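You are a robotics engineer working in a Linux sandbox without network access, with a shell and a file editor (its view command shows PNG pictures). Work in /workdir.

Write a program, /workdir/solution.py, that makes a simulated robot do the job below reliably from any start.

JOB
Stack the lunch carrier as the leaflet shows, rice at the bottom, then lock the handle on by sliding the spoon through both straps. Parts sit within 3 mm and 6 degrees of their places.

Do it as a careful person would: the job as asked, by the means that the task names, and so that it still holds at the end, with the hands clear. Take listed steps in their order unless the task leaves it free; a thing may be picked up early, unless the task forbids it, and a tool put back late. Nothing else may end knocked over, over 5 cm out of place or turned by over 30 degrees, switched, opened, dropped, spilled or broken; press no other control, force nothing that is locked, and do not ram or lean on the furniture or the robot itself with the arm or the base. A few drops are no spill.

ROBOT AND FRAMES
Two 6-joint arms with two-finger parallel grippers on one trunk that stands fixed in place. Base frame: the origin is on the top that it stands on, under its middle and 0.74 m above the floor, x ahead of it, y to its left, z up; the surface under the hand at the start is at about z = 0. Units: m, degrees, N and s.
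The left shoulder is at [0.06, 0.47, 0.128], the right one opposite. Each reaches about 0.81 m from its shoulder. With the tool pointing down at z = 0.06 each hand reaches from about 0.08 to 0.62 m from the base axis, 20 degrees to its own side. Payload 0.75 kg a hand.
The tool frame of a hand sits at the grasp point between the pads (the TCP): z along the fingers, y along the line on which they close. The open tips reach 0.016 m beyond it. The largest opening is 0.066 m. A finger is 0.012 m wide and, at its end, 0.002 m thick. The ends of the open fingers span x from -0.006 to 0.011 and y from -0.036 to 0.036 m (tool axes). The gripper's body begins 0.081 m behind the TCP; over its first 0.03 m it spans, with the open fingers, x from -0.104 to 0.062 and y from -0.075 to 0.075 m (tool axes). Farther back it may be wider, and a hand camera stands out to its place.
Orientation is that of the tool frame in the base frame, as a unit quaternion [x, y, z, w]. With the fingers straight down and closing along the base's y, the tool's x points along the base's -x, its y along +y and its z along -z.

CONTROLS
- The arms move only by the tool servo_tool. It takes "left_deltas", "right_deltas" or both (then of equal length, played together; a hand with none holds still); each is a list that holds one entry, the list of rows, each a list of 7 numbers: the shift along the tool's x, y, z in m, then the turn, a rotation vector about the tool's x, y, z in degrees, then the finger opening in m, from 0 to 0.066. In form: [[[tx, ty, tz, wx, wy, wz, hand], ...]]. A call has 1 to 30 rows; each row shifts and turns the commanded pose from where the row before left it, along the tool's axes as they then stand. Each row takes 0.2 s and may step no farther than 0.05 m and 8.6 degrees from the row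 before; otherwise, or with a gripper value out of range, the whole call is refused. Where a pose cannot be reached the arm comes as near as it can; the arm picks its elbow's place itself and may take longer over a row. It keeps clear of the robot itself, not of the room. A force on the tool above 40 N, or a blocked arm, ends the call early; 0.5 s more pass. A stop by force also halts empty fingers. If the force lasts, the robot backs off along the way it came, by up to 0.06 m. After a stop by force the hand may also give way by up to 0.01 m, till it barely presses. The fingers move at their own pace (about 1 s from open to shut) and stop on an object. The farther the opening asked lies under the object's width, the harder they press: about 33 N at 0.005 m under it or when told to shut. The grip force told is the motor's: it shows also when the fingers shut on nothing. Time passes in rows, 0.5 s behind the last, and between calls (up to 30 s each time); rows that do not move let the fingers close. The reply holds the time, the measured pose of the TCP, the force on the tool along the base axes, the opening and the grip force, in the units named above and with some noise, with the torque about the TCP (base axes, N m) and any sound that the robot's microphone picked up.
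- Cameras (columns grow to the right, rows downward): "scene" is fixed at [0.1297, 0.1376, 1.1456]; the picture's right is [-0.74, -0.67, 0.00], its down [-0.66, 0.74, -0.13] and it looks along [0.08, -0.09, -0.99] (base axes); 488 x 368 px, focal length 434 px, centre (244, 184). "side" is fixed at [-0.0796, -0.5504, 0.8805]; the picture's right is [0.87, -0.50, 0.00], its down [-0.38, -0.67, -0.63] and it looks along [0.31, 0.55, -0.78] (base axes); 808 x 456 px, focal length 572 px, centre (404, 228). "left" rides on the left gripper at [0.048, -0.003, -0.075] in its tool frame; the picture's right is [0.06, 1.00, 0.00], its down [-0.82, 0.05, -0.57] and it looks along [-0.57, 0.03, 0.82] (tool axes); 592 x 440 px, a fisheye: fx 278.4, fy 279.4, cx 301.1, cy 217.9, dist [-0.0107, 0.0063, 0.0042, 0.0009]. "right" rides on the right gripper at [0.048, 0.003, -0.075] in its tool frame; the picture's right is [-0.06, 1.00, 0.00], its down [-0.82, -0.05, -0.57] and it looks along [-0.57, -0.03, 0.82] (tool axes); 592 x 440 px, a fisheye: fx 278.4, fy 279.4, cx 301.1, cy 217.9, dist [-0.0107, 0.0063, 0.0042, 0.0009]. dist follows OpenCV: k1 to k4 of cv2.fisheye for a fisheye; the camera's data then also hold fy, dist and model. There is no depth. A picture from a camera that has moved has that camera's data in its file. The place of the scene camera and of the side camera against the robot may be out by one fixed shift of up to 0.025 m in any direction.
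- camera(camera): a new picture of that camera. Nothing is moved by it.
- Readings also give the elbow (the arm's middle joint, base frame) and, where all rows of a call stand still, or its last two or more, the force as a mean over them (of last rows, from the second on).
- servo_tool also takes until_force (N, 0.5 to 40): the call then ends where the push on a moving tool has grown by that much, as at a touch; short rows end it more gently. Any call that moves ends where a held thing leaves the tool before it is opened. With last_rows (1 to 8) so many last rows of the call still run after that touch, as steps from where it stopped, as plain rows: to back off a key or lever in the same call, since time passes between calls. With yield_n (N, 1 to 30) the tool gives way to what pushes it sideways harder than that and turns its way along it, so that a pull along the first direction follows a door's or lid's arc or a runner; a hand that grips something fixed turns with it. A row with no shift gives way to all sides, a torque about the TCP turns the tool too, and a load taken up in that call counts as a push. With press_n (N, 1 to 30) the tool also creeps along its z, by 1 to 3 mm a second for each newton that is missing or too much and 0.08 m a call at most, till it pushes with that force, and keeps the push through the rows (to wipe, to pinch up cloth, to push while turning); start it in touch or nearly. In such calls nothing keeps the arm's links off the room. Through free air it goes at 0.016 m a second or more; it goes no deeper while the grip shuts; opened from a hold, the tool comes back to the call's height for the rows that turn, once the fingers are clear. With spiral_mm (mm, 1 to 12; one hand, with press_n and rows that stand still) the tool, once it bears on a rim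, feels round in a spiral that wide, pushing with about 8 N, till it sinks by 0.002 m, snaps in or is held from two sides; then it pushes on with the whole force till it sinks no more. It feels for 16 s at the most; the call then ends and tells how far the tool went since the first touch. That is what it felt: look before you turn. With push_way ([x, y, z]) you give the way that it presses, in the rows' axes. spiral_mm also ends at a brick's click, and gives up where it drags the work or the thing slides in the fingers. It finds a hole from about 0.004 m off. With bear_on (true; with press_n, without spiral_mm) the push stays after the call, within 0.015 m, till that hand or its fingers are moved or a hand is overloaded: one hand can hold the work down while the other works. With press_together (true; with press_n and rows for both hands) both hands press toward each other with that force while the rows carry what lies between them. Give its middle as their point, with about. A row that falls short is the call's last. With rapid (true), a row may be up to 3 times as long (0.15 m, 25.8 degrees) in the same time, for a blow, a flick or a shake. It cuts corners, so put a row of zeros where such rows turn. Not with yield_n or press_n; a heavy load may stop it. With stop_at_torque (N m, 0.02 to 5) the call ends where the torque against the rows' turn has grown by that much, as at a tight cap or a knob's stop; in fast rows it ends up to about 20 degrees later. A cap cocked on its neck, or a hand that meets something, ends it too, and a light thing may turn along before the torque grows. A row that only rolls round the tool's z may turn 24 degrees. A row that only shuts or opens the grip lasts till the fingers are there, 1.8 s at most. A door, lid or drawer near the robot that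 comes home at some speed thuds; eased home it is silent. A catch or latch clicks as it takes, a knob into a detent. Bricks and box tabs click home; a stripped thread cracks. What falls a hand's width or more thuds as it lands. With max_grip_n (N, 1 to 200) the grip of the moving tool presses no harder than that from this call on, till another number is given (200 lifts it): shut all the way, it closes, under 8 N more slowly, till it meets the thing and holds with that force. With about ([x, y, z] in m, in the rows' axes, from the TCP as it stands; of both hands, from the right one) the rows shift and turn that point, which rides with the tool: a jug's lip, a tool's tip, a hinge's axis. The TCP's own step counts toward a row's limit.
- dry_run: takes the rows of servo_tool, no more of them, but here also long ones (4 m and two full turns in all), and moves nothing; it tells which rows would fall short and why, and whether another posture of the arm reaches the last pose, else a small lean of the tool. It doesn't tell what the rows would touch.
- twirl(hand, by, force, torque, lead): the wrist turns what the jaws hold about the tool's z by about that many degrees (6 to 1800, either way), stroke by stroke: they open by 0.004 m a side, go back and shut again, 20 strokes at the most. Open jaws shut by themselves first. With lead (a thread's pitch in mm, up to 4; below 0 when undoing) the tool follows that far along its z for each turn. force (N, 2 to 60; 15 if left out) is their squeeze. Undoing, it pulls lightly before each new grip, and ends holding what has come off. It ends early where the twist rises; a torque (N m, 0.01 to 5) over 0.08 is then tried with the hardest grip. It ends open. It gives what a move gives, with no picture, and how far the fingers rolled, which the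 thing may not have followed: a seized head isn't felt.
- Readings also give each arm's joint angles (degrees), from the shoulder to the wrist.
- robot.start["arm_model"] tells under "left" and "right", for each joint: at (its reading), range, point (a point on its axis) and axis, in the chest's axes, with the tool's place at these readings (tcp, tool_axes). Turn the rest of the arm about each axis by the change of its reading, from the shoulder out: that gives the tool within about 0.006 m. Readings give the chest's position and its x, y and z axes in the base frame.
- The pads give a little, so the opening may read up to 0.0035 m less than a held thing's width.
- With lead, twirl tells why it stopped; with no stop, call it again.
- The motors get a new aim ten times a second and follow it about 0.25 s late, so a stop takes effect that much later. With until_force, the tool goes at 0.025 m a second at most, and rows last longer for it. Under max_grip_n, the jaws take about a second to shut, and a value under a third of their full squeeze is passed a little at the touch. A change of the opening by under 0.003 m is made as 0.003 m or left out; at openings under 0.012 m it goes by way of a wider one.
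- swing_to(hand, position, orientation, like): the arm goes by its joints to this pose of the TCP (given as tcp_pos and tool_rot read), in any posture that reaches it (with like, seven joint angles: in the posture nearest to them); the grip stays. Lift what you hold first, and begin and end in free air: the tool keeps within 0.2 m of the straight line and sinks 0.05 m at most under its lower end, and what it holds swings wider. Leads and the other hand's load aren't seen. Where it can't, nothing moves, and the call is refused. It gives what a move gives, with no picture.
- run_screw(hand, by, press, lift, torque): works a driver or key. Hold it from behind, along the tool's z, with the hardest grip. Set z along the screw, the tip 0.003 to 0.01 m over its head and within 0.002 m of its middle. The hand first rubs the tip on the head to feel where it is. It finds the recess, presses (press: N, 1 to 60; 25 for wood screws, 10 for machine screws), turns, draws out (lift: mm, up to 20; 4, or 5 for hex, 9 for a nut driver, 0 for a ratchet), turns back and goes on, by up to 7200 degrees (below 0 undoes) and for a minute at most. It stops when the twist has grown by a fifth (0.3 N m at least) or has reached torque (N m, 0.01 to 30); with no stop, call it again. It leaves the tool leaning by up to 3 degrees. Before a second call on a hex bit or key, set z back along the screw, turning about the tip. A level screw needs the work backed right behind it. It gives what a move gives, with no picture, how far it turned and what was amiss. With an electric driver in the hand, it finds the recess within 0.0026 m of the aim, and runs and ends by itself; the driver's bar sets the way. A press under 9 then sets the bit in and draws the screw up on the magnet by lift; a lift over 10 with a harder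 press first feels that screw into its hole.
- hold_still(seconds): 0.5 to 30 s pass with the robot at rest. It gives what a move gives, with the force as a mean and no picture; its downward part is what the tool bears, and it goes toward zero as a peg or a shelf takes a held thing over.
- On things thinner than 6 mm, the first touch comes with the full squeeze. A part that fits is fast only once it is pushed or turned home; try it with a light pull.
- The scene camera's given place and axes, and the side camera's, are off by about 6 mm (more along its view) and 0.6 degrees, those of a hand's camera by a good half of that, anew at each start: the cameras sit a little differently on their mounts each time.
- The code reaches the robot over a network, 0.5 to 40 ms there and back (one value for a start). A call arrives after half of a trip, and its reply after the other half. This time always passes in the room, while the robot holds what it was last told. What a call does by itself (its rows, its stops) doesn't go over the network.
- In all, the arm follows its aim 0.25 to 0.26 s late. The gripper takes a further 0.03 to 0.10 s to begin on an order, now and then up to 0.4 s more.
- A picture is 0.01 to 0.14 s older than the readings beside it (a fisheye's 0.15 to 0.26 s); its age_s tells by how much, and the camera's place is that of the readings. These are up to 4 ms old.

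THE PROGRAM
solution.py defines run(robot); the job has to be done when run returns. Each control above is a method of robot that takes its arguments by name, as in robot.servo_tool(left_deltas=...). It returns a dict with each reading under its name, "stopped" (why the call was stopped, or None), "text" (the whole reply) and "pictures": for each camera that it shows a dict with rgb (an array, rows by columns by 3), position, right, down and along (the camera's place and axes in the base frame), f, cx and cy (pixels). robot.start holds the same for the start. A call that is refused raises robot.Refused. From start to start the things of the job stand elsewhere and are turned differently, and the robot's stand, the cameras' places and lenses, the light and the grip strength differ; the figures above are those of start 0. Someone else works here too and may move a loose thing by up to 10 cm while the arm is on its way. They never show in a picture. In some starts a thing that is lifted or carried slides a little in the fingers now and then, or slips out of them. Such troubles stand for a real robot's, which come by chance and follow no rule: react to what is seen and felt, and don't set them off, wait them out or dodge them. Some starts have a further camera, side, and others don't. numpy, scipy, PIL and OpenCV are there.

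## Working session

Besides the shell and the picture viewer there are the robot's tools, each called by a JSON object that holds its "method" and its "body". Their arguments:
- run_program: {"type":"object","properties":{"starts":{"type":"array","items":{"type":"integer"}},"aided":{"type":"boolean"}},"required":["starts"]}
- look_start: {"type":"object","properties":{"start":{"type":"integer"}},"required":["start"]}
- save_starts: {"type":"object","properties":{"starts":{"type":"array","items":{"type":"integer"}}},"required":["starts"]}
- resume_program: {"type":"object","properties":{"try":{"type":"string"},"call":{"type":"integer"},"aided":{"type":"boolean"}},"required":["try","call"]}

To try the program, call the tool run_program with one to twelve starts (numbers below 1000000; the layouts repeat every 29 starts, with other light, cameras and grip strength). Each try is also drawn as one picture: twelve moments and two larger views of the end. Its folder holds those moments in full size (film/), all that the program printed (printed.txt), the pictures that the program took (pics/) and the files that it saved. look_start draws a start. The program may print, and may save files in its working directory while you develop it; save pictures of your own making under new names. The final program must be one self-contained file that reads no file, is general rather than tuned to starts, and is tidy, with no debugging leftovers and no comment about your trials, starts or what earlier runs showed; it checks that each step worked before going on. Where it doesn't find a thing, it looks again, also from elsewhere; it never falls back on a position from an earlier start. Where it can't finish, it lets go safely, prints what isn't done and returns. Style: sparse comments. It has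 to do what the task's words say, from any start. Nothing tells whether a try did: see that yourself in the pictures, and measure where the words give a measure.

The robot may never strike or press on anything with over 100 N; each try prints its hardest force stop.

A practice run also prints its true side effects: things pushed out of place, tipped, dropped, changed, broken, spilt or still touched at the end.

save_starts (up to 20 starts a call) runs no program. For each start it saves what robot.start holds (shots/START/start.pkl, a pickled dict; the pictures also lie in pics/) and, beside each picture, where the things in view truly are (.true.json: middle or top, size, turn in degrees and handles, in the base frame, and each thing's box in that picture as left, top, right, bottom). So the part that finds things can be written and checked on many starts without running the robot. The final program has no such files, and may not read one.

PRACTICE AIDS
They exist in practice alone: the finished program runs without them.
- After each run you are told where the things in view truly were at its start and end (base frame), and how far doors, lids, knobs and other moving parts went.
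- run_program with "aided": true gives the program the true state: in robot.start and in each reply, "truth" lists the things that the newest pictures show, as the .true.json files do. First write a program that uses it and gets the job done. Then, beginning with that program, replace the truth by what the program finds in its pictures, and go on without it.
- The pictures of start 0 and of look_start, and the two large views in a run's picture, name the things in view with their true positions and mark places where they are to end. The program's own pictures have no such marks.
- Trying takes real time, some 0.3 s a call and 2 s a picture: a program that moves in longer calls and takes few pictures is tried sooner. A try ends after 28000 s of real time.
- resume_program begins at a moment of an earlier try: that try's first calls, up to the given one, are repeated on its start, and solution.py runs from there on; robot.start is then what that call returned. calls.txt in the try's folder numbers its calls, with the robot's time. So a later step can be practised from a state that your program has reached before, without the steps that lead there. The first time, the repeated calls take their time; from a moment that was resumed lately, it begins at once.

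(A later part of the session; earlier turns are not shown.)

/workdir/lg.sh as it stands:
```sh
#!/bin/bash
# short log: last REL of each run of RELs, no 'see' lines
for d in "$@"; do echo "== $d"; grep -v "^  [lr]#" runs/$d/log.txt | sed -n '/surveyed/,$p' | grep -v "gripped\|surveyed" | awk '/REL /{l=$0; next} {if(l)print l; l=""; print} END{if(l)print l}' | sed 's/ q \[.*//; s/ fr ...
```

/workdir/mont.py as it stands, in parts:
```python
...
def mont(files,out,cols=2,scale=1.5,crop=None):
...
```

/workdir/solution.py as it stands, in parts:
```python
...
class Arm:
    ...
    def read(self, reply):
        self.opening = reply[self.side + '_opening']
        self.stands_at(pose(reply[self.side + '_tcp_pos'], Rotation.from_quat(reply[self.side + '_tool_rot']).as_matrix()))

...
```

```bash
cd /workdir && cat src/g_finder.py src/h_scout.py src/d_belief.py
```

```text
LYING = np.r_[0.003, 0.003, 0.004, 3 * DEG, 3 * DEG, 2 * DEG]
NEW = np.r_[0.03, 0.03, 0.004, 3 * DEG, 3 * DEG, 10 * DEG]
STANDING = np.r_[0.03, 0.03, 0.0003, 0.1 * DEG, 0.1 * DEG, 10 * DEG]
UPRIGHT = np.minimum(STANDING, 2 * LYING)
RESTS = {POT: (0.008,), TIER: (0.008, 0), FRAME: (0,), BOARD: (0,),
         LID: (0.008, 0), HANDLE: (0.008, 0), SPOON: (0.019, 0.009, 0.001)}
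# The leaflet's order from the bottom up, with each food's hue, saturation and brightness, and how much these vary.
FOODS = {'rice': ((47, 0.1, 222), (45, 0.055, 40)),
         'sambar': ((18, 0.63, 200), (5, 0.14, 45)),
         'kootu': ((48, 0.55, 205), (6, 0.12, 40)),
         'beans': ((97, 0.4, 135), (14, 0.13, 40)),
         'beetroot': ((343, 0.45, 92), (9, 0.13, 35))}
SHAPES = {**dict.fromkeys(FOODS, TIER), 'frame': FRAME, 'handle': HANDLE, 'lid': LID, 'spoon': SPOON,
          'board': BOARD, 'other board': BOARD}


class Finder:
    """Finds things in a set of pictures."""

    def __init__(self, world, views):
        self.world, self.views = world, views

    def recall(self):
        """Each view in turn, with its arm as it stood then."""
        readings = [arm.reading for arm in self.world.arms]
        for view in self.views:
            view.arm.stands_at(view.reading)
            view.T = view.arm.camera.pose()
            yield view
        for arm, reading in zip(self.world.arms, readings):
            arm.stands_at(reading)

    def prepare(self, view, thing):
        self.world.screen(view, thing)
        view.open = view.clear > 0
        for shape, T in view.screens:
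            view.open &= ~view.silhouette(shape, T, 2)

    def judge(self, views, shape, T):
        """How well the worst part of a shape shows near a pose, and the pose as the best view has it."""
        sigma = np.minimum(LYING, STANDING * 3) if shape in (FRAME, BOARD) else LYING
        views = sorted(views, key=lambda view: -view.outline(shape, T, 12.0)[:, 6].sum())[:4]
        fits = [locate(view, shape, T, np.diag(sigma ** 2)) for view in views]
        found, shown = np.sum([(fit.found, fit.shown) for fit in fits], 0)
        shares = found / (shown + 6)
        return (shares.min() + shares.mean()) / 2, max(fits, key=lambda fit: fit.found.sum()).T

    def candidates(self, views, shape, name):
        known = [t for t in self.world.things if t.name != name and (t.shape is BOARD) == (shape is BOARD)]
        for rest in RESTS[shape]:
            for T in sweep(views, shape, rest, 6):
                if all(np.hypot(*gap(t.pose(), T)[:2]) > (0.2 if shape is BOARD else 0.03) for t in known):
                    yield T

    def search(self, name):
        """Looks for a thing all over the table and, if it is there, tells the filter."""
        shape, thing = SHAPES[name], self.world.named(name)
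        for view in self.recall():
            self.prepare(view, thing)
        poses = [T for T in self.candidates(self.views, shape, name) if shape is not TIER or food_in(self.views, T) == name]
        judged = [self.judge(self.views, shape, T) for T in poses]
        proof, T = max(judged, key=lambda pair: pair[0], default=(0, None))
        note('search', name, sorted(round(float(j[0]), 2) for j in judged)[::-1][:3])
        if proof < 0.3:
            return None
        T, sigma = (levelled(T), STANDING) if shape in (FRAME, BOARD) else (levelled(T, T[2, 3]) if shape is SPOON else T, NEW)
        thing = thing or self.world.add(name, shape, T, sigma)
        thing.put(None, T, np.minimum(sigma, 1.5 * LYING))
        for view in self.recall():
            self.world.see(view, thing)
        return thing

    def agreement(self):
        """The least share of a thing's outline that either hand finds in its pictures; a mere glimpse counts as a half."""
        things = [thing for thing in self.world.things if thing.shape is not BOARD]
        found, shown = np.zeros((2, 2, len(things)))
        for view in self.recall():
            fits, side = [self.world.compare(view, thing)[0] for thing in things], self.world.arms.index(view.arm)
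            found[side] += [fit.found.sum() for fit in fits]
            shown[side] += [fit.extent for fit in fits]
        note('agreement', sorted((round(float((f + 30) / (s + 60)), 2), a + t.name, int(s)) for a, F, S in zip('lr', found, shown) for t, f, s in zip(things, F, S))[:2])
        return ((found + 30) / (shown + 60)).min(initial=1)

    def find_pots(self):
        """Finds the pots with coloured food, which set the arms right, and then their lugs."""
        world = self.world
        for view in self.recall():
            view.screens = []
            sizes = {pot: view.outline(POT, pot.pose())[:, 6].sum() for pot in world.things}
            for pot in sorted(sizes, key=sizes.get, reverse=True):
                if sizes[pot] > 70:
                    world.see(view, pot, 0.45)
            self.prepare(view, None)
            fits = [locate(view, POT, T, np.diag(LYING ** 2)) for T in self.candidates([view], POT, None)]
            for fit in sorted(fits, key=lambda fit: -fit.value):
                if fit.value > 0.5 and fit.extent > 90 and food_in([view], fit.T) not in (None, 'rice'):
                    world.see(view, world.add('pot', POT, flat(*fit.T[:2, 3], 0.008), NEW))
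                    view.T = view.arm.camera.pose()
        for tier in list(world.things):
            for view in self.recall():
                world.screen(view, tier)
            food = food_in(self.views, tier.pose())
            if food in (None, 'rice') or world.named(food):
                world.things.remove(tier)
                continue
            tier.name, tier.shape, tier.local = food, TIER, best_turn(self.views, TIER, tier.pose())
            for view in self.recall():
                world.see(view, tier)


def food_in(views, T):
    """The name of the food in a tier at this pose as the steepest views show it, or None."""
    points = carry(T, mm(lathe((8, 30), (16, 30), (24, 30), (30, 30), n=16)))
    colours = np.vstack([view.sample(view.pixels(points)[None])[0] for view in views])
    steep = np.hstack([unit(view.T[:3, 3] - points)[:, 2] * view.shows(points) for view in views])
    colours = colours[steep > max(0.62, np.sort(steep)[-30] - 0.1)]
    if len(colours) < 20:
        return None
    hsv = cv2.cvtColor(np.float32([[np.percentile(colours, 25, 0)]]), cv2.COLOR_RGB2HSV)[0, 0]
    unlike = {name: np.linalg.norm(np.r_[wrap(hsv[0] - usual[0]), hsv[1:] - usual[1:]] / sigma)
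              for name, (usual, sigma) in FOODS.items()}
    name = min(unlike, key=unlike.get)
    return name if unlike[name] < 5 else None


TABLE = block(np.arange(0.12, 0.53, 0.025), np.arange(-0.42, 0.63, 0.025), [0.03])
OVER_FRAME, OVER_PARTS = 0.25, 0.06


def pointing(p, yaw, lean=0.0, toward=0.0):
    """A tool pose with the fingers down, tipped by lean degrees toward a bearing."""
    return pose(p) @ turned(heading(toward - 90), lean) @ turned(EZ, yaw) @ DOWN


class Scout(World):
    """Chooses where to look from, and finds what is missing."""

    def vantage(self, arm, points, worth, distances, leans, towards=(0, 360), upward=2, keep_off=()):
        """Takes a hand to where its camera shows the most worth among points; returns how well each is shown."""
        rng, count, camera = self.rng, 3000, arm.blank
        toward, lean = rng.uniform(*towards, count) * DEG, rng.uniform(*leans, count) * DEG
        T = hinge(2, toward) @ hinge(1, -lean) @ hinge(2, rng.uniform(0, 2 * np.pi, count)) @ DOWN
        aim = points[rng.choice(len(points), count, p=worth / worth.sum())]
        T[:, :3, 3] = aim - T[:, :3, 2] * rng.uniform(*distances, (count, 1))
        q = arm.joints(T)
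        fit = (leeway(q) > 4) & (T[:, 2, 3] > self.floor + 0.04)
        eyes, q, T = T[fit] @ arm.camera.local, q[fit], T[fit]
        rays = points - eyes[:, None, :3, 3]
        quality = np.minimum(1, (distances[0] + 0.08) / np.linalg.norm(rays, axis=-1)) * np.abs(unit(rays)[..., 2]) ** upward
        quality *= camera.clear[camera.index(camera.lens(rays @ eyes[:, :3, :3]))]
        ease = 1 - 0.04 * np.abs(q - arm.q).sum(1) - 0.5 * np.maximum(0, q[:, 1] - 20 * DEG)
        best = np.argsort(-(quality @ worth) * ease)[:900]
        best = best[self.room(arm, q[best], opening=OPEN, keep_off=keep_off) > 0.022][:30]
        camera.balls = np.vstack([self.other(arm).balls(self.other(arm).q), *keep_off])
        camera.screens = [(t.shape, t.pose()) for t in self.things if t.shape is not BOARD]
        for i in best:
            camera.T = eyes[i]
            quality[i] *= camera.shows(points + 0.004 * unit(eyes[i, :3, 3] - points))
        for i in sorted(best, key=lambda i: -(quality[i] @ worth) * ease[i])[:6]:
            path = Route(self, arm, T[i]).postures(0.04)
            if path is not None:
                arm.play(path)
                arm.grip(OPEN)
                return quality[i]
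        raise Trouble(f'the {arm.side} hand finds no place to look from')

    def scan(self, arm, worth, count):
        """Pictures of the table that between them cover what is worth seeing; worth is used up."""
        views = []
        for _ in range(count):
            worth *= 1 - 0.6 * self.vantage(arm, TABLE, worth, (max(0.16, self.floor + 0.02), 0.33), (0, 28))
            views.append(self.picture(arm))
        return views

    def survey(self):
        for arm in self.arms:
            T = arm.tool.pose()
            outward = bearing(T[:3, 3] - arm.shoulder)
            higher = (pointing((*T[:2, 3], 0.3), yaw_of(T @ DOWN), lean, outward) for lean in range(0, 45, 3))
            arm.grip(OPEN)
            arm.glide(next((P for P in higher if leeway(arm.joints(P)) > 2), T), 0.02)
        for _ in range(4):
            missing = [name for name in self.look_round() if SHAPES[name] is not BOARD]
            if not missing:
                return
            self.things = []
            for arm in self.arms:
                arm.forget()
        raise Trouble('not found: ' + ', '.join(missing))

    def look_round(self):
        """Looks over the table with both hands; returns what is missing, or all names if their pictures disagree."""
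        worths = [np.where(side * TABLE[:, 1] > 0.06 * side - 0.1, 1.0, 0.02) for side in (1, -1)]
        finder = Finder(self, [])
        for count in (4, 2, 2, 2):
            with self.above(OVER_PARTS if self.named('frame') else OVER_FRAME):
                for arm, worth in zip(self.arms, worths):
                    finder.views += self.scan(arm, worth, count)
            if not self.things:
                finder.find_pots()
            missing = [name for name in dict.fromkeys(('frame', *SHAPES)) if not (self.named(name) or finder.search(name))]
            if finder.agreement() < 0.3:
                return list(SHAPES)
            if not missing:
                break
        return missing

    def lookers(self, thing):
        """The empty hands, the nearer one first."""
        empty = [arm for arm in self.arms if not arm.held]
        return sorted(empty, key=lambda arm: np.linalg.norm(thing.pose()[:3, 3] - arm.shoulder))

    def face(self, arm, thing):
        points = carry(thing.pose(), thing.shape.balls[:, :3])
        self.vantage(arm, points, np.ones(len(points)), (0.14, 0.3), (10, 60), upward=0)

    def look_at(self, arm, thing):
        self.face(arm, thing)
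        return self.picture(arm)

    def find_again(self, thing):
        """Looks for a thing that has left its place, first near it, then all over the table."""
        away, hands = np.linalg.norm(TABLE[:, :2] - thing.pose()[:2, 3], axis=1), self.lookers(thing)
        for hand, reach in ((0, 0.09), (0, 0.14), (-1, 0.2), (0, 0.5), (-1, 0.5)):
            with self.above(OVER_FRAME if thing.shape is FRAME else OVER_PARTS):
                views = self.scan(hands[hand], np.exp(-0.5 * (away / reach) ** 2), 3)
            if Finder(self, views).search(thing.name):
                return
        raise Trouble(f'the {thing.name} is not found again')


class Belief:
    """One Kalman filter over the arms' errors, the cameras' mounts and the poses of all things."""

    def __init__(self):
        self.P = np.zeros((0, 0))
        self.members = []

    def join(self, member, sigma):
        self.P = block_diag(self.P, np.diag(sigma ** 2))
        self.members.append(member)
        return slice(len(self.P) - len(sigma), len(self.P))

    def fade(self, block, keep):
        self.P[block] *= keep
        self.P[:, block] *= keep

    def update(self, H, information, pull):
        gain = self.P @ H.T @ np.linalg.inv(np.eye(6) + information @ H @ self.P @ H.T)
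        self.P -= gain @ information @ H @ self.P
        self.P = (self.P + self.P.T) / 2
        step = gain @ pull
        for member in self.members:
            member.correct(step[member.block])


class Node:
    """A pose that rides on a parent, or stands in the base frame."""

    def __init__(self, belief, parent, local, sigma, shape=None, name=''):
        self.belief, self.parent, self.local, self.shape, self.name = belief, parent, local, shape, name
        self.block = belief.join(self, sigma)

    def pose(self):
        return self.parent.pose() @ self.local if self.parent else self.local

    def slopes(self, point):
        """How the filter's entries nudge this pose, about a point."""
        H = self.parent.slopes(point) if self.parent else np.zeros((6, len(self.belief.P)))
        R = self.parent.pose()[:3, :3] if self.parent else np.eye(3)
        H[:, self.block] = lever(point - self.pose()[:3, 3]) @ block_diag(R, R)
        return H

    def correct(self, step):
        self.local = nudged(self.local, step)

    def put(self, parent, T, sigma):
        self.parent, self.local = parent, inv(parent.pose()) @ T if parent else T
        self.belief.fade(self.block, 0.0)
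        self.loosen(sigma)

    def loosen(self, sigma, about=None):
        """Allows for a nudge that was not seen, about the node's origin or a point in its own frame."""
        L = np.eye(6) if about is None else lever(-self.local[:3, :3] @ about)
        if self.shape is SPOON:
            # It lies level and keeps its roll between flat pads, which pictures tell poorly.
            L[:, 3:] -= np.outer(L[:, 3:] @ self.local[:3, 0], self.local[:3, 0])
        self.belief.P[self.block, self.block] += L @ np.diag(sigma ** 2) @ L.T
```

```bash
cd /workdir && cat src/e_arm.py; ./lg.sh 032_start2935 | tail -45; ls runs/032_start2917 runs/032_start2935 | head -40
```

```text
class Trouble(Exception):
    pass


def attempt(action, *arguments):
    try:
        action(*arguments)
    except Trouble as trouble:
        print(trouble)


DOWN = pose(R=np.diag([-1.0, 1.0, -1.0]))
FLANGE = pose((0.1997, 0, 0)) @ turned(EY, -90) @ DOWN
UPPER_ARM, FOREARM = np.array([0.06, 0, 0.3]), 0.3
AXES = (2, 1, 1, 0, 1, 0)
LOWEST = np.array([-100, -44, 29, -100, 12, -166]) * DEG
HIGHEST = np.array([100, 66, 165, 100, 122, 166]) * DEG
ARM_ERRORS = np.r_[np.array([1.5, 0.7, 0.7, 3.5, 0.9, 2.0]) * DEG, 0.003, 0.003, 0.002]
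MOUNT_ERRORS = np.r_[0.004, 0.003, 0.005, np.full(3, 0.4 * DEG)]
WOBBLE = spread(0.8, 0.3)
OPEN = 0.066


def hinge(axis, angles):
    T = np.tile(np.eye(4), (*np.shape(angles), 1, 1))
    i, j = (axis + 1) % 3, (axis + 2) % 3
    T[..., i, i] = T[..., j, j] = np.cos(angles)
    T[..., j, i], T[..., i, j] = np.sin(angles), -np.sin(angles)
    return T


def links(shoulder, q):
    """The frames of the six joints and of the tool, for one posture or many."""
    before = (pose(shoulder), np.eye(4), pose(UPPER_ARM) @ turned(EY, -90), np.eye(4), pose(EX * FOREARM), np.eye(4))
    T, frames = np.eye(4), []
    for j, (axis, step) in enumerate(zip(AXES, before)):
        T = T @ step @ hinge(axis, q[..., j])
        frames.append(T)
    return frames + [T @ FLANGE]


def posture(shoulder, T):
    """The joint angles for one tool pose or many; out of reach the arm is taken as stretched."""
    hand = T @ inv(FLANGE)
    x, y, z = np.moveaxis(hand[..., :3, 3] - shoulder, -1, 0)
    a, b, d = np.linalg.norm(UPPER_ARM), FOREARM, np.sqrt(x * x + y * y + z * z)
    bent = np.arctan2(UPPER_ARM[0], UPPER_ARM[2])
    waist = np.arctan2(y, x)
    upper = np.arctan2(np.hypot(x, y), z) - np.arccos(np.clip((a * a + d * d - b * b) / (2 * a * d), -1, 1)) - bent
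    elbow = np.pi - np.arccos(np.clip((a * a + b * b - d * d) / (2 * a * b), -1, 1)) + bent
    M = hinge(1, np.pi / 2 - upper - elbow) @ hinge(2, -waist) @ hand
    return np.stack([waist, upper, elbow, np.arctan2(M[..., 1, 0], -M[..., 2, 0]), np.arccos(M[..., 0, 0].clip(-1, 1)),
                     np.arctan2(M[..., 0, 1], M[..., 0, 2])], -1)


def leeway(q):
    """Degrees that the nearest joint has left."""
    return np.minimum(q - LOWEST, HIGHEST - q).min(-1) / DEG


def eased(count):
    return (1 - np.cos(np.pi * np.arange(1, count + 1) / count)) / 2


def hand_balls(opening):
    """Balls (x, y, z, radius) round the gripper; the first four are its fingers' ends."""
    half = opening * 500
    finger = [(4, half + 1, 10, 6), (2, half + 5, -8, 12), (8, half + 12, -32, 15), (-10, half + 12, -38, 16),
              (10, half + 16, -60, 21), (-10, half + 16, -62, 20), (-3, 53, -96, 26), (-3, 20, -98, 29)]
    body = [(48, 0, -82, 19), (-78, 0, -100, 30), (-45, 0, -122, 30), (0, 0, -135, 36), (0, 0, -170, 36)]
    return mm([(x, side * y, z, r) for x, y, z, r in finger for side in (-1, 1)] + body)


def moved(T, balls):
    centres = balls[:, :3] @ np.swapaxes(T[..., :3, :3], -1, -2) + T[..., None, :3, 3]
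    return np.concatenate([centres, np.broadcast_to(balls[:, 3:], (*centres.shape[:-1], 1))], -1)


class Lag:
    """Learns how far each joint rests from its aim: an offset, sag under the hand and under a tier, friction, and a local rest."""

    def __init__(self):
        self.weights = DEG * np.array([[0, 0, 0, 0.1, 0, 0], [-0.8, 2.6, 0.3, 0, 1.6, 0], [0.5, -1.3, 1.1, 0.2, 0.6, 0],
                                       [0, -3, 6, 0.15, 0, 0], [0, 5, 6, 0.15, 0, 0], [0, 0, 0, 0.15, 0, 0]])
        self.local = 0.3 * DEG
        self.P = np.array([np.diag(DEG * np.array([0.3, 1.5, tier, 0.1, 0.4, 0.3])) ** 2 for tier in (0, 0.4, 0.6, 4, 4, 4)])

    @staticmethod
    def terms(q, way, load):
        frames = links(np.zeros(3), q)

        def levers(point):
            return np.array([T[:3, axis] @ np.cross(EZ, point - T[:3, 3]) for axis, T in zip(AXES, frames)])

        hand = levers((frames[4][:3, 3] + frames[6][:3, 3]) / 2)
        tier = levers(carry(frames[6], load.local[:3, 3])) if load and load.shape is TIER else np.zeros(6)
        return np.stack([np.ones(6), hand, tier, -way, -way * np.abs(hand), np.ones(6)], 1) * np.abs(way)[:, None]

    def expect(self, terms):
        return (terms * self.weights).sum(1)

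    def fade(self, travel):
        keep = np.exp(-travel / (25 * DEG))
        self.weights[:, -1] *= keep
        self.P[:, -1] *= keep
        self.P[:, :, -1] *= keep
        self.P[:, -1, -1] += self.local ** 2 * (1 - keep ** 2)

    def learn(self, terms, lag):
        linked = np.einsum('jab,jb->ja', self.P, terms)
        gain = linked / ((linked * terms).sum(1) + (0.18 * DEG) ** 2)[:, None]
        self.weights += gain * (lag - self.expect(terms)).clip(-DEG, DEG)[:, None]
        self.P -= gain[:, :, None] * linked[:, None]


class Arm:
    """One arm: its readings, its errors as the filter knows them, and its motions in true poses."""

    def __init__(self, world, side):
        self.world, self.side, self.belief = world, side, world.belief
        start = world.robot.start
        self.shoulder = np.add(start['chest position'], start['arm_model'][side]['point'][1])
        self.errors = np.zeros(9)
        self.block = self.belief.join(self, ARM_ERRORS)
        self.tool = Node(self.belief, self, np.eye(4), WOBBLE)
        self.q = None
        self.read(start)
        self.command, self.asked = self.reading, None
        self.lag = Lag()
        self.blank = View(start['pictures'][side])
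        self.blank.clear[self.blank.silhouette(finger_shape(OPEN), self.reading, 10)] = 0
        self.mount = inv(self.reading) @ self.blank.T
        self.camera = Node(self.belief, self.tool, self.mount, MOUNT_ERRORS)
        self.fingers = Node(self.belief, self.tool, np.eye(4), np.zeros(6), name='fingers')
        self.held = None

    def read(self, reply):
        self.opening = reply[self.side + '_opening']
        self.stands_at(pose(reply[self.side + '_tcp_pos'], Rotation.from_quat(reply[self.side + '_tool_rot']).as_matrix()))

    def stands_at(self, reading):
        q = posture(self.shoulder, reading)
        if self.q is not None:
            keep = np.exp(-np.linalg.norm(q - self.q) / (50 * DEG))
            self.tool.local = nudged(np.eye(4), keep * gap(self.tool.local, np.eye(4)))
            self.belief.fade(self.tool.block, keep)
            self.tool.loosen(WOBBLE * np.sqrt(1 - keep ** 2))
        self.reading, self.q = reading, q
        self.correct(0)

    def correct(self, step):
        self.errors = self.errors + step
        self.frames = self.true_links(self.q)

    def forget(self):
        """Drops all that pictures have told about this arm's errors."""
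        self.belief.fade(self.block, 0.0)
        self.belief.P[self.block, self.block] = np.diag(ARM_ERRORS ** 2)
        self.correct(-self.errors)
        self.tool.put(self, self.pose(), WOBBLE)
        self.camera.put(self.tool, self.pose() @ self.mount, MOUNT_ERRORS)

    def true_links(self, q):
        return links(self.shoulder + self.errors[6:], q + self.errors[:6])

    def pose(self):
        return self.frames[-1]

    def slopes(self, point):
        H = np.zeros((6, len(self.belief.P)))
        own = H[:, self.block]
        for j, (axis, T) in enumerate(zip(AXES, self.frames)):
            own[:, j] = np.r_[np.cross(T[:3, axis], point - T[:3, 3]), T[:3, axis]]
        own[:3, 6:] = np.eye(3)
        return H

    def joints(self, T):
        return posture(self.shoulder + self.errors[6:], T @ inv(self.tool.local)) - self.errors[:6]

    def balls(self, q, opening=None):
        frames = self.true_links(q)
        forearm = mm([(x, 0, 0, 36) for x in range(0, 301, 50)])
        upper = mm([(0, 0, z, 45) for z in (0, 80, 160, 240)])
        hand = hand_balls(self.opening if opening is None else opening)
        return np.concatenate([moved(frames[-1] @ self.tool.local, hand), moved(frames[2], forearm), moved(frames[1], upper)], -2)

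    def servo(self, rows):
        for i in range(0, len(rows), 30):
            try:
                reply = self.world.robot.servo_tool(**{self.side + '_deltas': [rows[i:i + 30]]})
            except self.world.robot.Refused as refusal:
                self.command = self.reading
                raise Trouble(f'the {self.side} arm refuses a move: {refusal}')
            for arm in self.world.arms:
                arm.read(reply)
            if reply['stopped']:
                self.command = self.reading
                raise Trouble(f'the {self.side} arm {reply["stopped"]}')

    def play(self, path, free=True):
        """Goes through postures, one a row, with each joint's aim led by as much as it trails."""
        resting = self.q - posture(self.shoulder, self.command)
        way, anchor, rows = np.zeros(6), self.q, []
        for q in path:
            goes = np.abs(q - anchor) > 0.05 * DEG
            self.lag.fade(np.linalg.norm(q - anchor) + 0.75 * DEG / len(path))
            way, anchor = np.where(goes, np.sign(q - anchor), way), np.where(goes, q, anchor)
            terms = self.lag.terms(anchor, way, self.held)
            aim = links(self.shoulder, anchor - np.where(way, self.lag.expect(terms), resting))[-1]
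            step = inv(self.command) @ aim
            turn = rotvec(step[:3, :3])
            count = int(max(np.linalg.norm(step[:3, 3]) / 0.048, np.linalg.norm(turn) / (8.3 * DEG))) + 1
            for k in range(count):
                shift = spin(-turn * k / count) @ step[:3, 3] / count
                rows.append([*map(float, shift), *map(float, turn / count / DEG), self.asked])
            self.command = aim
        before = self.q
        self.servo(rows + [[0.0] * 6 + [self.asked]])
        note('move', self, before, path, way, free)
        if free:
            self.lag.learn(terms, self.q - posture(self.shoulder, self.command))

    def line(self, start, goal, pace):
        d = gap(goal, start)
        count = int(1.6 * max(np.linalg.norm(d[:3]) / pace, np.linalg.norm(d[3:]) / (300 * pace * DEG))) + 2
        return self.joints(scatter(start, eased(count)[:, None] * d))

    def glide(self, goal, pace=0.012, free=True):
        """Takes the tool straight to a pose, by pace metres a row at most; free says that it touches nothing."""
        path = self.line(self.tool.pose(), goal, pace)
        if leeway(path[-1]) < min(-4, leeway(self.q)):
            raise Trouble(f'a pose is out of the {self.side} arm\'s reach')
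        self.play(path, free)

    def withdraw(self, goal, pace):
        """Takes the tool straight out of a touch, as far toward a pose as it can go."""
        self.play(self.line(self.tool.pose(), goal, pace), free=False)

    def retreat(self, distance):
        self.withdraw(backed(self.tool.pose(), distance), 0.012)

    def miss(self, goal):
        """How far the load, or else the fingers' ends, are from where a pose would have them; height counts less."""
        points = carry(self.held.local, self.held.shape.balls[:, :3]) if self.held else hand_balls(self.opening)[:4, :3]
        return np.linalg.norm((carry(goal, points) - carry(self.tool.pose(), points)) * (1, 1, 0.6), axis=1).max()

    def settle(self, goal, within, tries):
        for _ in range(tries):
            if self.miss(goal) < within:
                return
            self.glide(goal, 0.005)

    def pause(self):
        self.servo([[0.0] * 6 + [self.asked]] * 2)

    def grip(self, opening):
        if opening != self.asked:
            self.asked = float(opening)
            self.pause()

    def holding(self, T):
        """The tool pose that puts the held thing at T."""
        return T @ inv(self.held.local)

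    def load_tilt(self):
        """Degrees by which the held thing has tipped since it was gripped."""
        return tilt_of(self.grasp @ self.held.local)
[380 720s] take handle right
[400 755s] take handle right
[425 798s] REL handle est [0.4,0.8,282.0] y0.3 t0.0 true [0.1,2.2,282.0] y1 t0
[425 798s] centred 0 [  0.   0. 252.] [0.4 0.8 0.6]
[434 807s] REL handle est [-0.2,-0.1,260.0] y-0.1 t0.1 true [-0.4,0.9,260.0] y0 t0
[434 807s] centred 1 [  0.    0.  229.7] [-0.3 -0.1  0.9]
[438 812s] REL handle est [0.3,-0.4,257.9] y-0.0 t0.4 true [-0.4,0.9,258.0] y0 t0
[439 818s] take spoon right
[456 853s] FAULT slip [ 0.438 -0.299  0.091]
[456 853s] TROUBLE test drop
[468 874s] search spoon [0.61,0.61,0.58]
[469 888s] take spoon right
[477 902s] TROUBLE the fingers have missed the spoon
[490 922s] search spoon [0.6,0.6,0.57]
[494 940s] take spoon right
[510 967s] take spoon right
[520 981s] TROUBLE the fingers have missed the spoon
[533 1002s] search spoon [0.61,0.61,0.54]
[536 1017s] take spoon right
[548 1039s] STOP stopped in row 17 (right hand): the held thing left the tool; the commanded pose is now the measured one
[548 1039s] TROUBLE the right arm stopped in row 17 (right hand): the held thing left the tool; the commanded pose is now the measured one
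[560 1059s] search spoon [0.58,0.58,0.55]
[561 1069s] take spoon right
[572 1084s] TROUBLE the fingers have missed the spoon
[585 1106s] search spoon [0.57,0.56,0.54]
[589 1125s] take spoon right
[606 1157s] take spoon right
[617 1171s] TROUBLE the fingers have missed the spoon
[630 1193s] search spoon [0.52,0.51,0.5]
[633 1204s] take spoon right
[650 1240s] take spoon right
[659 1251s] TROUBLE the fingers have missed the spoon
[672 1272s] search spoon [0.66,0.65,0.65]
[676 1290s] take spoon right
[693 1328s] take spoon right
[705 1343s] TROUBLE the fingers have missed the spoon
[718 1364s] search spoon [0.56,0.54,0.53]
[721 1377s] take spoon right
[737 1405s] take spoon right
[750 1421s] STOP stopped in row 3 (right hand): the held thing left the tool; the commanded pose is now the measured one
[750 1421s] TROUBLE the right arm stopped in row 3 (right hand): the held thing left the tool; the commanded pose is now the measured one
[763 1442s] search spoon [0.49,0.48,0.45]
[764 1449s] take spoon right
[773 1461s] TROUBLE the fingers have missed the spoon
[778 1471s] end real 1348 cpu 242
runs/032_start2917:
calls.txt
film
film.png
fit_020.jpg
fit_022.jpg
fit_025.jpg
fit_028.jpg
fit_039.jpg
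fit_041.jpg
fit_044.jpg
fit_047.jpg
fit_052.jpg
fit_054.jpg
fit_059.jpg
fit_062.jpg
fit_065.jpg
fit_069.jpg
fit_073.jpg
fit_076.jpg
fit_080.jpg
fit_083.jpg
fit_086.jpg
fit_090.jpg
fit_096.jpg
fit_099.jpg
fit_104.jpg
fit_106.jpg
fit_113.jpg
fit_119.jpg
fit_123.jpg
fit_126.jpg
fit_133.jpg
fit_135.jpg
fit_141.jpg
fit_148.jpg
fit_151.jpg
fit_154.jpg
fit_157.jpg
fit_163.jpg
```

```bash
cd /workdir && cat mont.py; ls runs/032_start2917 | awk -F'[_.]' '/fit_/ && $2>=470 && $2<=570' | tr '\n' ' '; echo; ls runs/032_start2935 | awk -F'[_.]' '/fit_/ && $2>=455 && $2<=550' | tr '\n' ' '; echo; ls runs/032_start2917/pics | tail -5; grep -n "spoon" runs/032_start2917/log.txt | sed -n '1,400p' | awk -F'[][ ]' '$2>=474 && $2<=530' | cut -c1-220 | head -40
```

```text
import sys,cv2,numpy as np
def mont(files,out,cols=2,scale=1.5,crop=None):
    ims=[]
    for f in files:
        im=cv2.imread(f) if isinstance(f,str) else f
        if crop: im=im[crop[1]:crop[3],crop[0]:crop[2]]
        im=cv2.resize(im,None,fx=scale,fy=scale,interpolation=cv2.INTER_CUBIC if scale>1 else cv2.INTER_AREA)
        if isinstance(f,str): cv2.putText(im,f.split('/')[-1][:-4],(4,16),0,0.5,(0,255,255),1)
        ims.append(im)
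    h=max(i.shape[0] for i in ims);w=max(i.shape[1] for i in ims)
    ims=[cv2.copyMakeBorder(i,0,h-i.shape[0],0,w-i.shape[1],0) for i in ims]
    while len(ims)%cols: ims.append(np.zeros_like(ims[0]))
    cv2.imwrite(out,np.vstack([np.hstack(ims[i:i+cols]) for i in range(0,len(ims),cols)]))
if __name__=='__main__':
    import glob
    d=sys.argv[1];cols=int(sys.argv[2]);sc=float(sys.argv[3])
    mont([glob.glob(f'{d}/pics/{int(n):03d}_*.png')[0] for n in sys.argv[4:]],'v/m.png',cols,sc)
fit_471.jpg fit_473.jpg fit_481.jpg fit_488.jpg fit_491.jpg fit_494.jpg fit_504.jpg fit_511.jpg fit_514.jpg fit_517.jpg fit_530.jpg fit_537.jpg fit_543.jpg fit_546.jpg fit_551.jpg fit_556.jpg fit_560.jpg fit_563.jpg 
fit_461.jpg fit_468.jpg fit_471.jpg fit_474.jpg fit_483.jpg fit_490.jpg fit_496.jpg fit_499.jpg fit_504.jpg fit_509.jpg fit_513.jpg fit_516.jpg fit_526.jpg fit_533.jpg fit_538.jpg fit_541.jpg fit_547.jpg 
813_right.png
819_right.json
819_right.png
822_right.json
822_right.png
615:[488 865s] search spoon [0.55,0.54,0.5]
619:[489 874s] take spoon right q [ 28.  17. 110.   3.  54. -51.]
623:[499 896s] TROUBLE the spoon is not seen in the fingers
626:[511 918s] search spoon [0.53,0.53,0.5]
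630:[512 927s] take spoon right q [ 28.  17. 109.   3.  54. -48.]
634:[524 942s] TROUBLE the fingers have missed the spoon
```

```bash
cd /workdir && python -c "
from mont import mont
mont(['runs/032_start2917/fit_%03d.jpg'%i for i in (471,494,517,563)]+['runs/032_start2935/fit_%03d.jpg'%i for i in (474,516)],'v/m.png',3,1.0)
"
```

```text
(no output)
```

View /workdir/v/m.png

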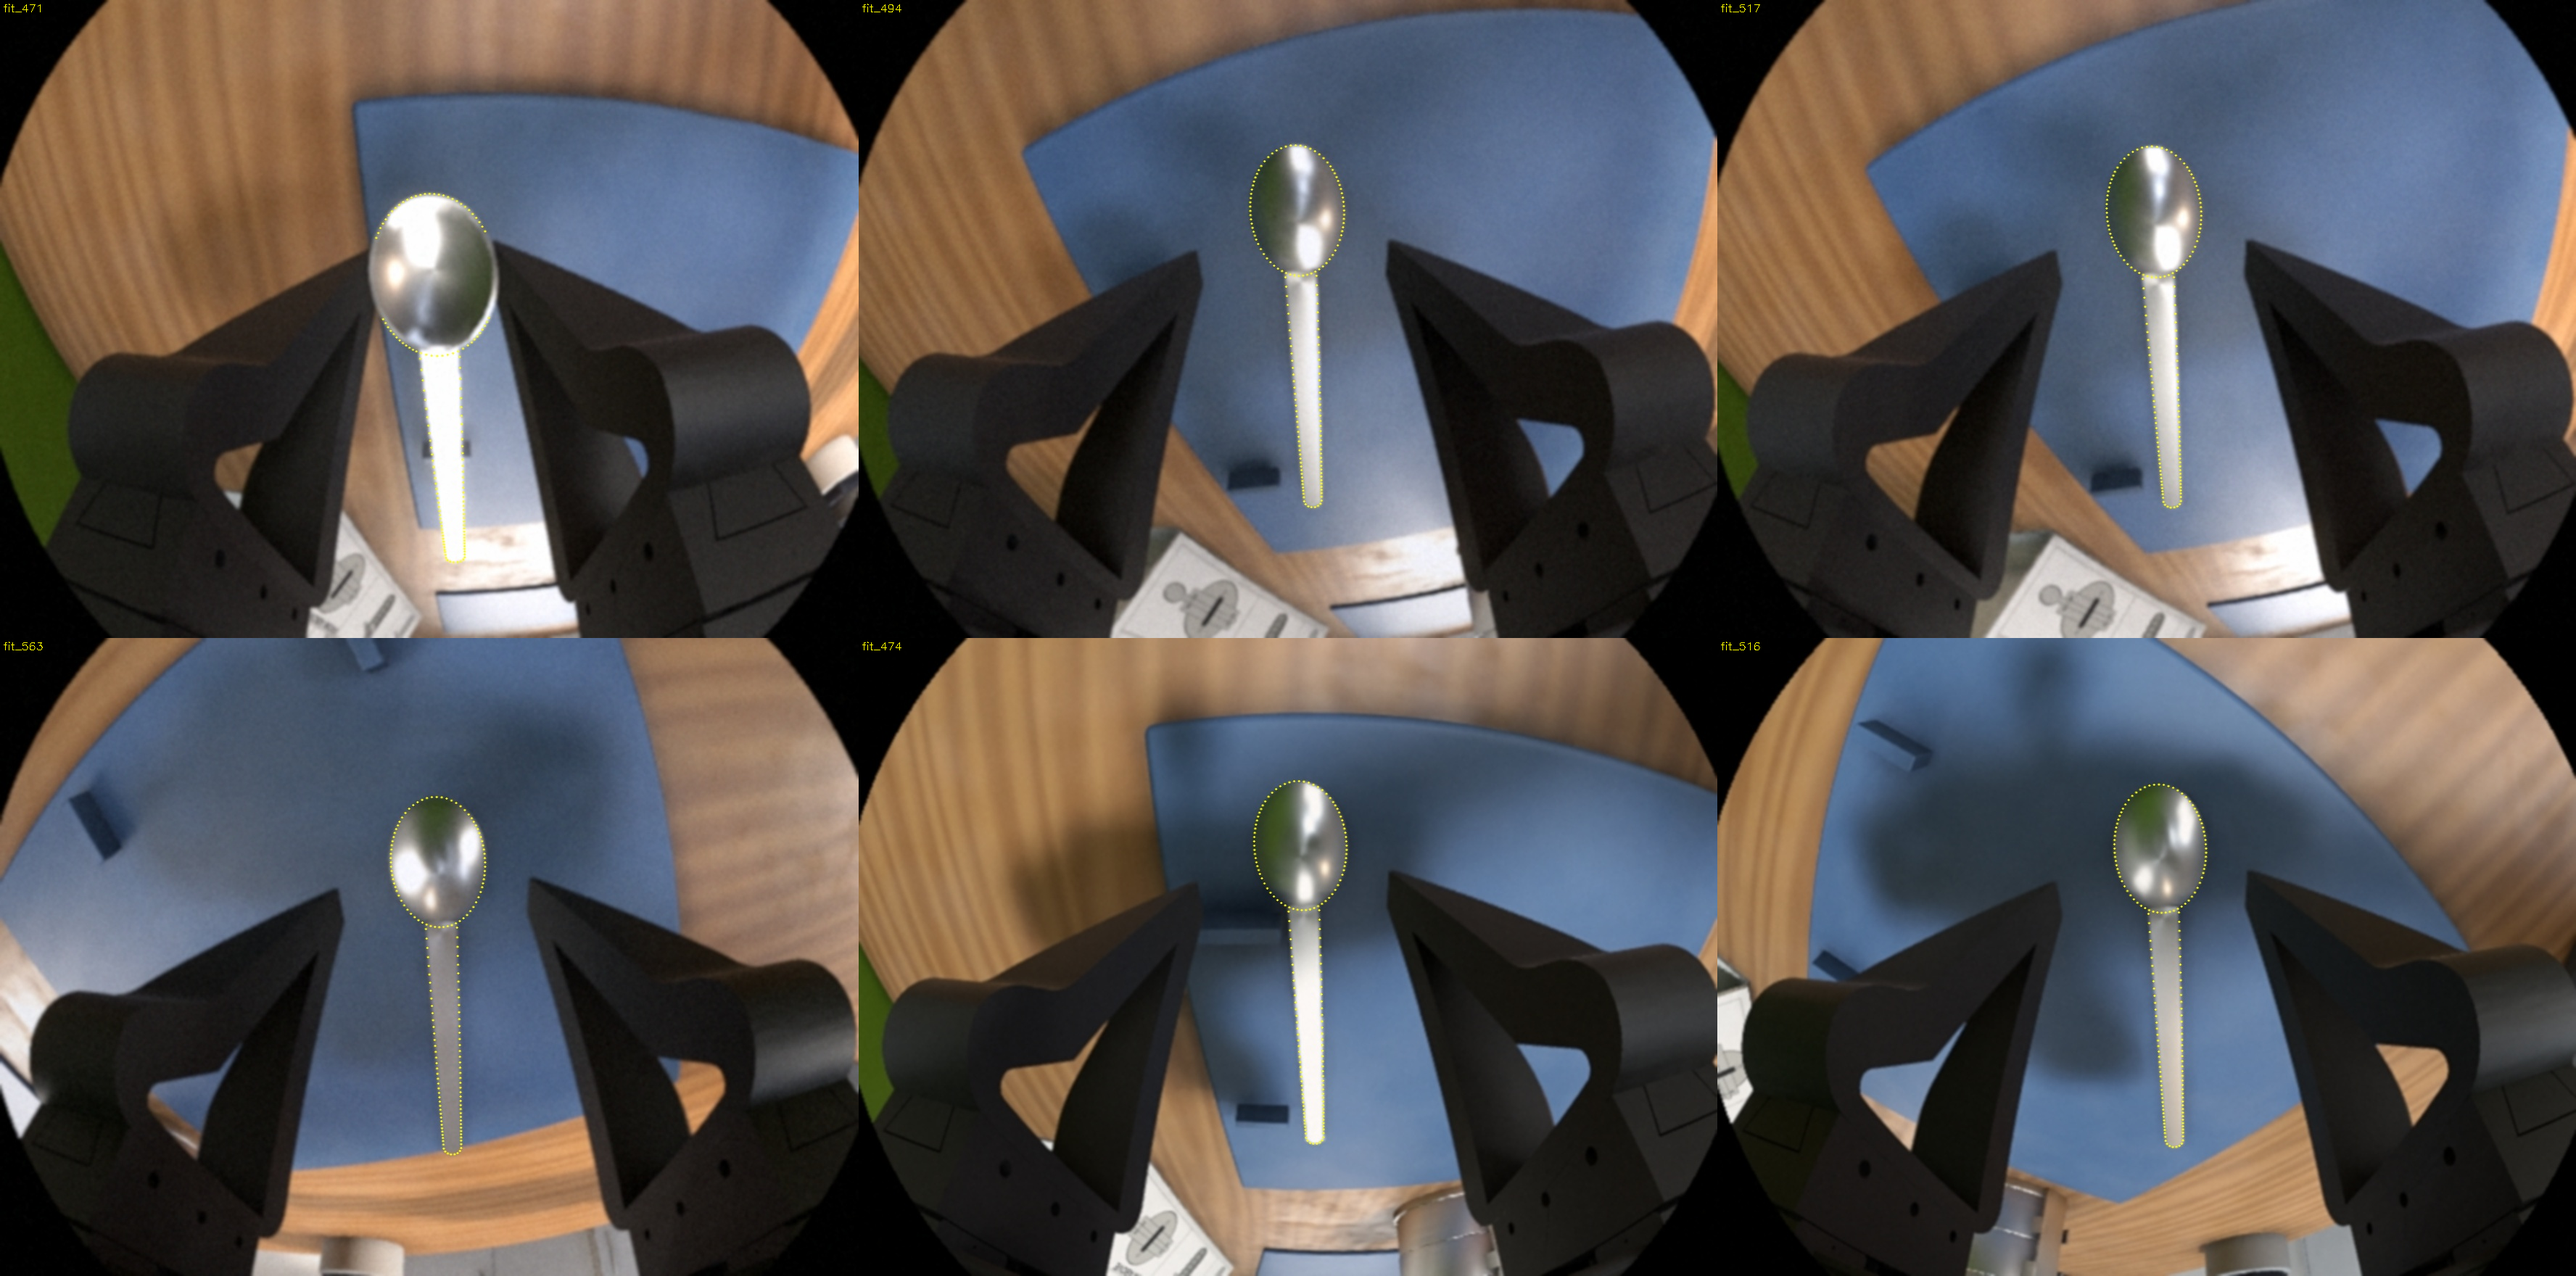

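```bash
cd /workdir && cat final.py && python final.py && grep -n "note\|truth\|open(\|imwrite\|FAULT" solution.py; wc solution.py; cp solution.py final_v3.py; python -c "import ast;ast.parse(open('solution.py').read())"
```

```text
import glob, re, ast
src=''.join(open(f).read() for f in sorted(glob.glob('/workdir/src/*.py')))
src=src.replace('def note(*a):\n    pass\n\n\n','').replace('        before = self.q\n','')
src=re.sub(r'^ +note\(.*\)\n','',src,flags=re.M)
assert not re.search(r'\bnote\(',src)
compile(src,'solution.py','exec'); open('/workdir/solution.py','w').write(src)
tree=ast.parse(src); names=[n.name for n in ast.walk(tree) if isinstance(n,(ast.FunctionDef,ast.ClassDef))]
names+=[n.id for n in ast.walk(tree) if isinstance(n,ast.Name) and isinstance(n.ctx,ast.Store)]+[n.attr for n in ast.walk(tree) if isinstance(n,ast.Attribute) and isinstance(n.ctx,ast.Store)]
names+=[a.asname or a.name for n in ast.walk(tree) if isinstance(n,(ast.Import,ast.ImportFrom)) for a in n.names]
loads={n.id for n in ast.walk(tree) if isinstance(n,ast.Name) and isinstance(n.ctx,ast.Load)}|{n.attr for n in ast.walk(tree) if isinstance(n,ast.Attribute) and isinstance(n.ctx,ast.Load)}
print(len(src.splitlines()),'lines; unused:',sorted(set(names)-loads-{'_','__init__'}))
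for i,l in enumerate(src.splitlines(),1):
    if len(l)>132: print(i,len(l),l.strip()[:60])
1814 lines; unused: ['run']
1410 133 return grips(arm, arm.held) and any(self.see(view, arm.held,
1586:        """Takes a part up with a grip that allows it to go in, and notes its turn against the frame's axis."""
 1814 10474 85475 solution.py
```

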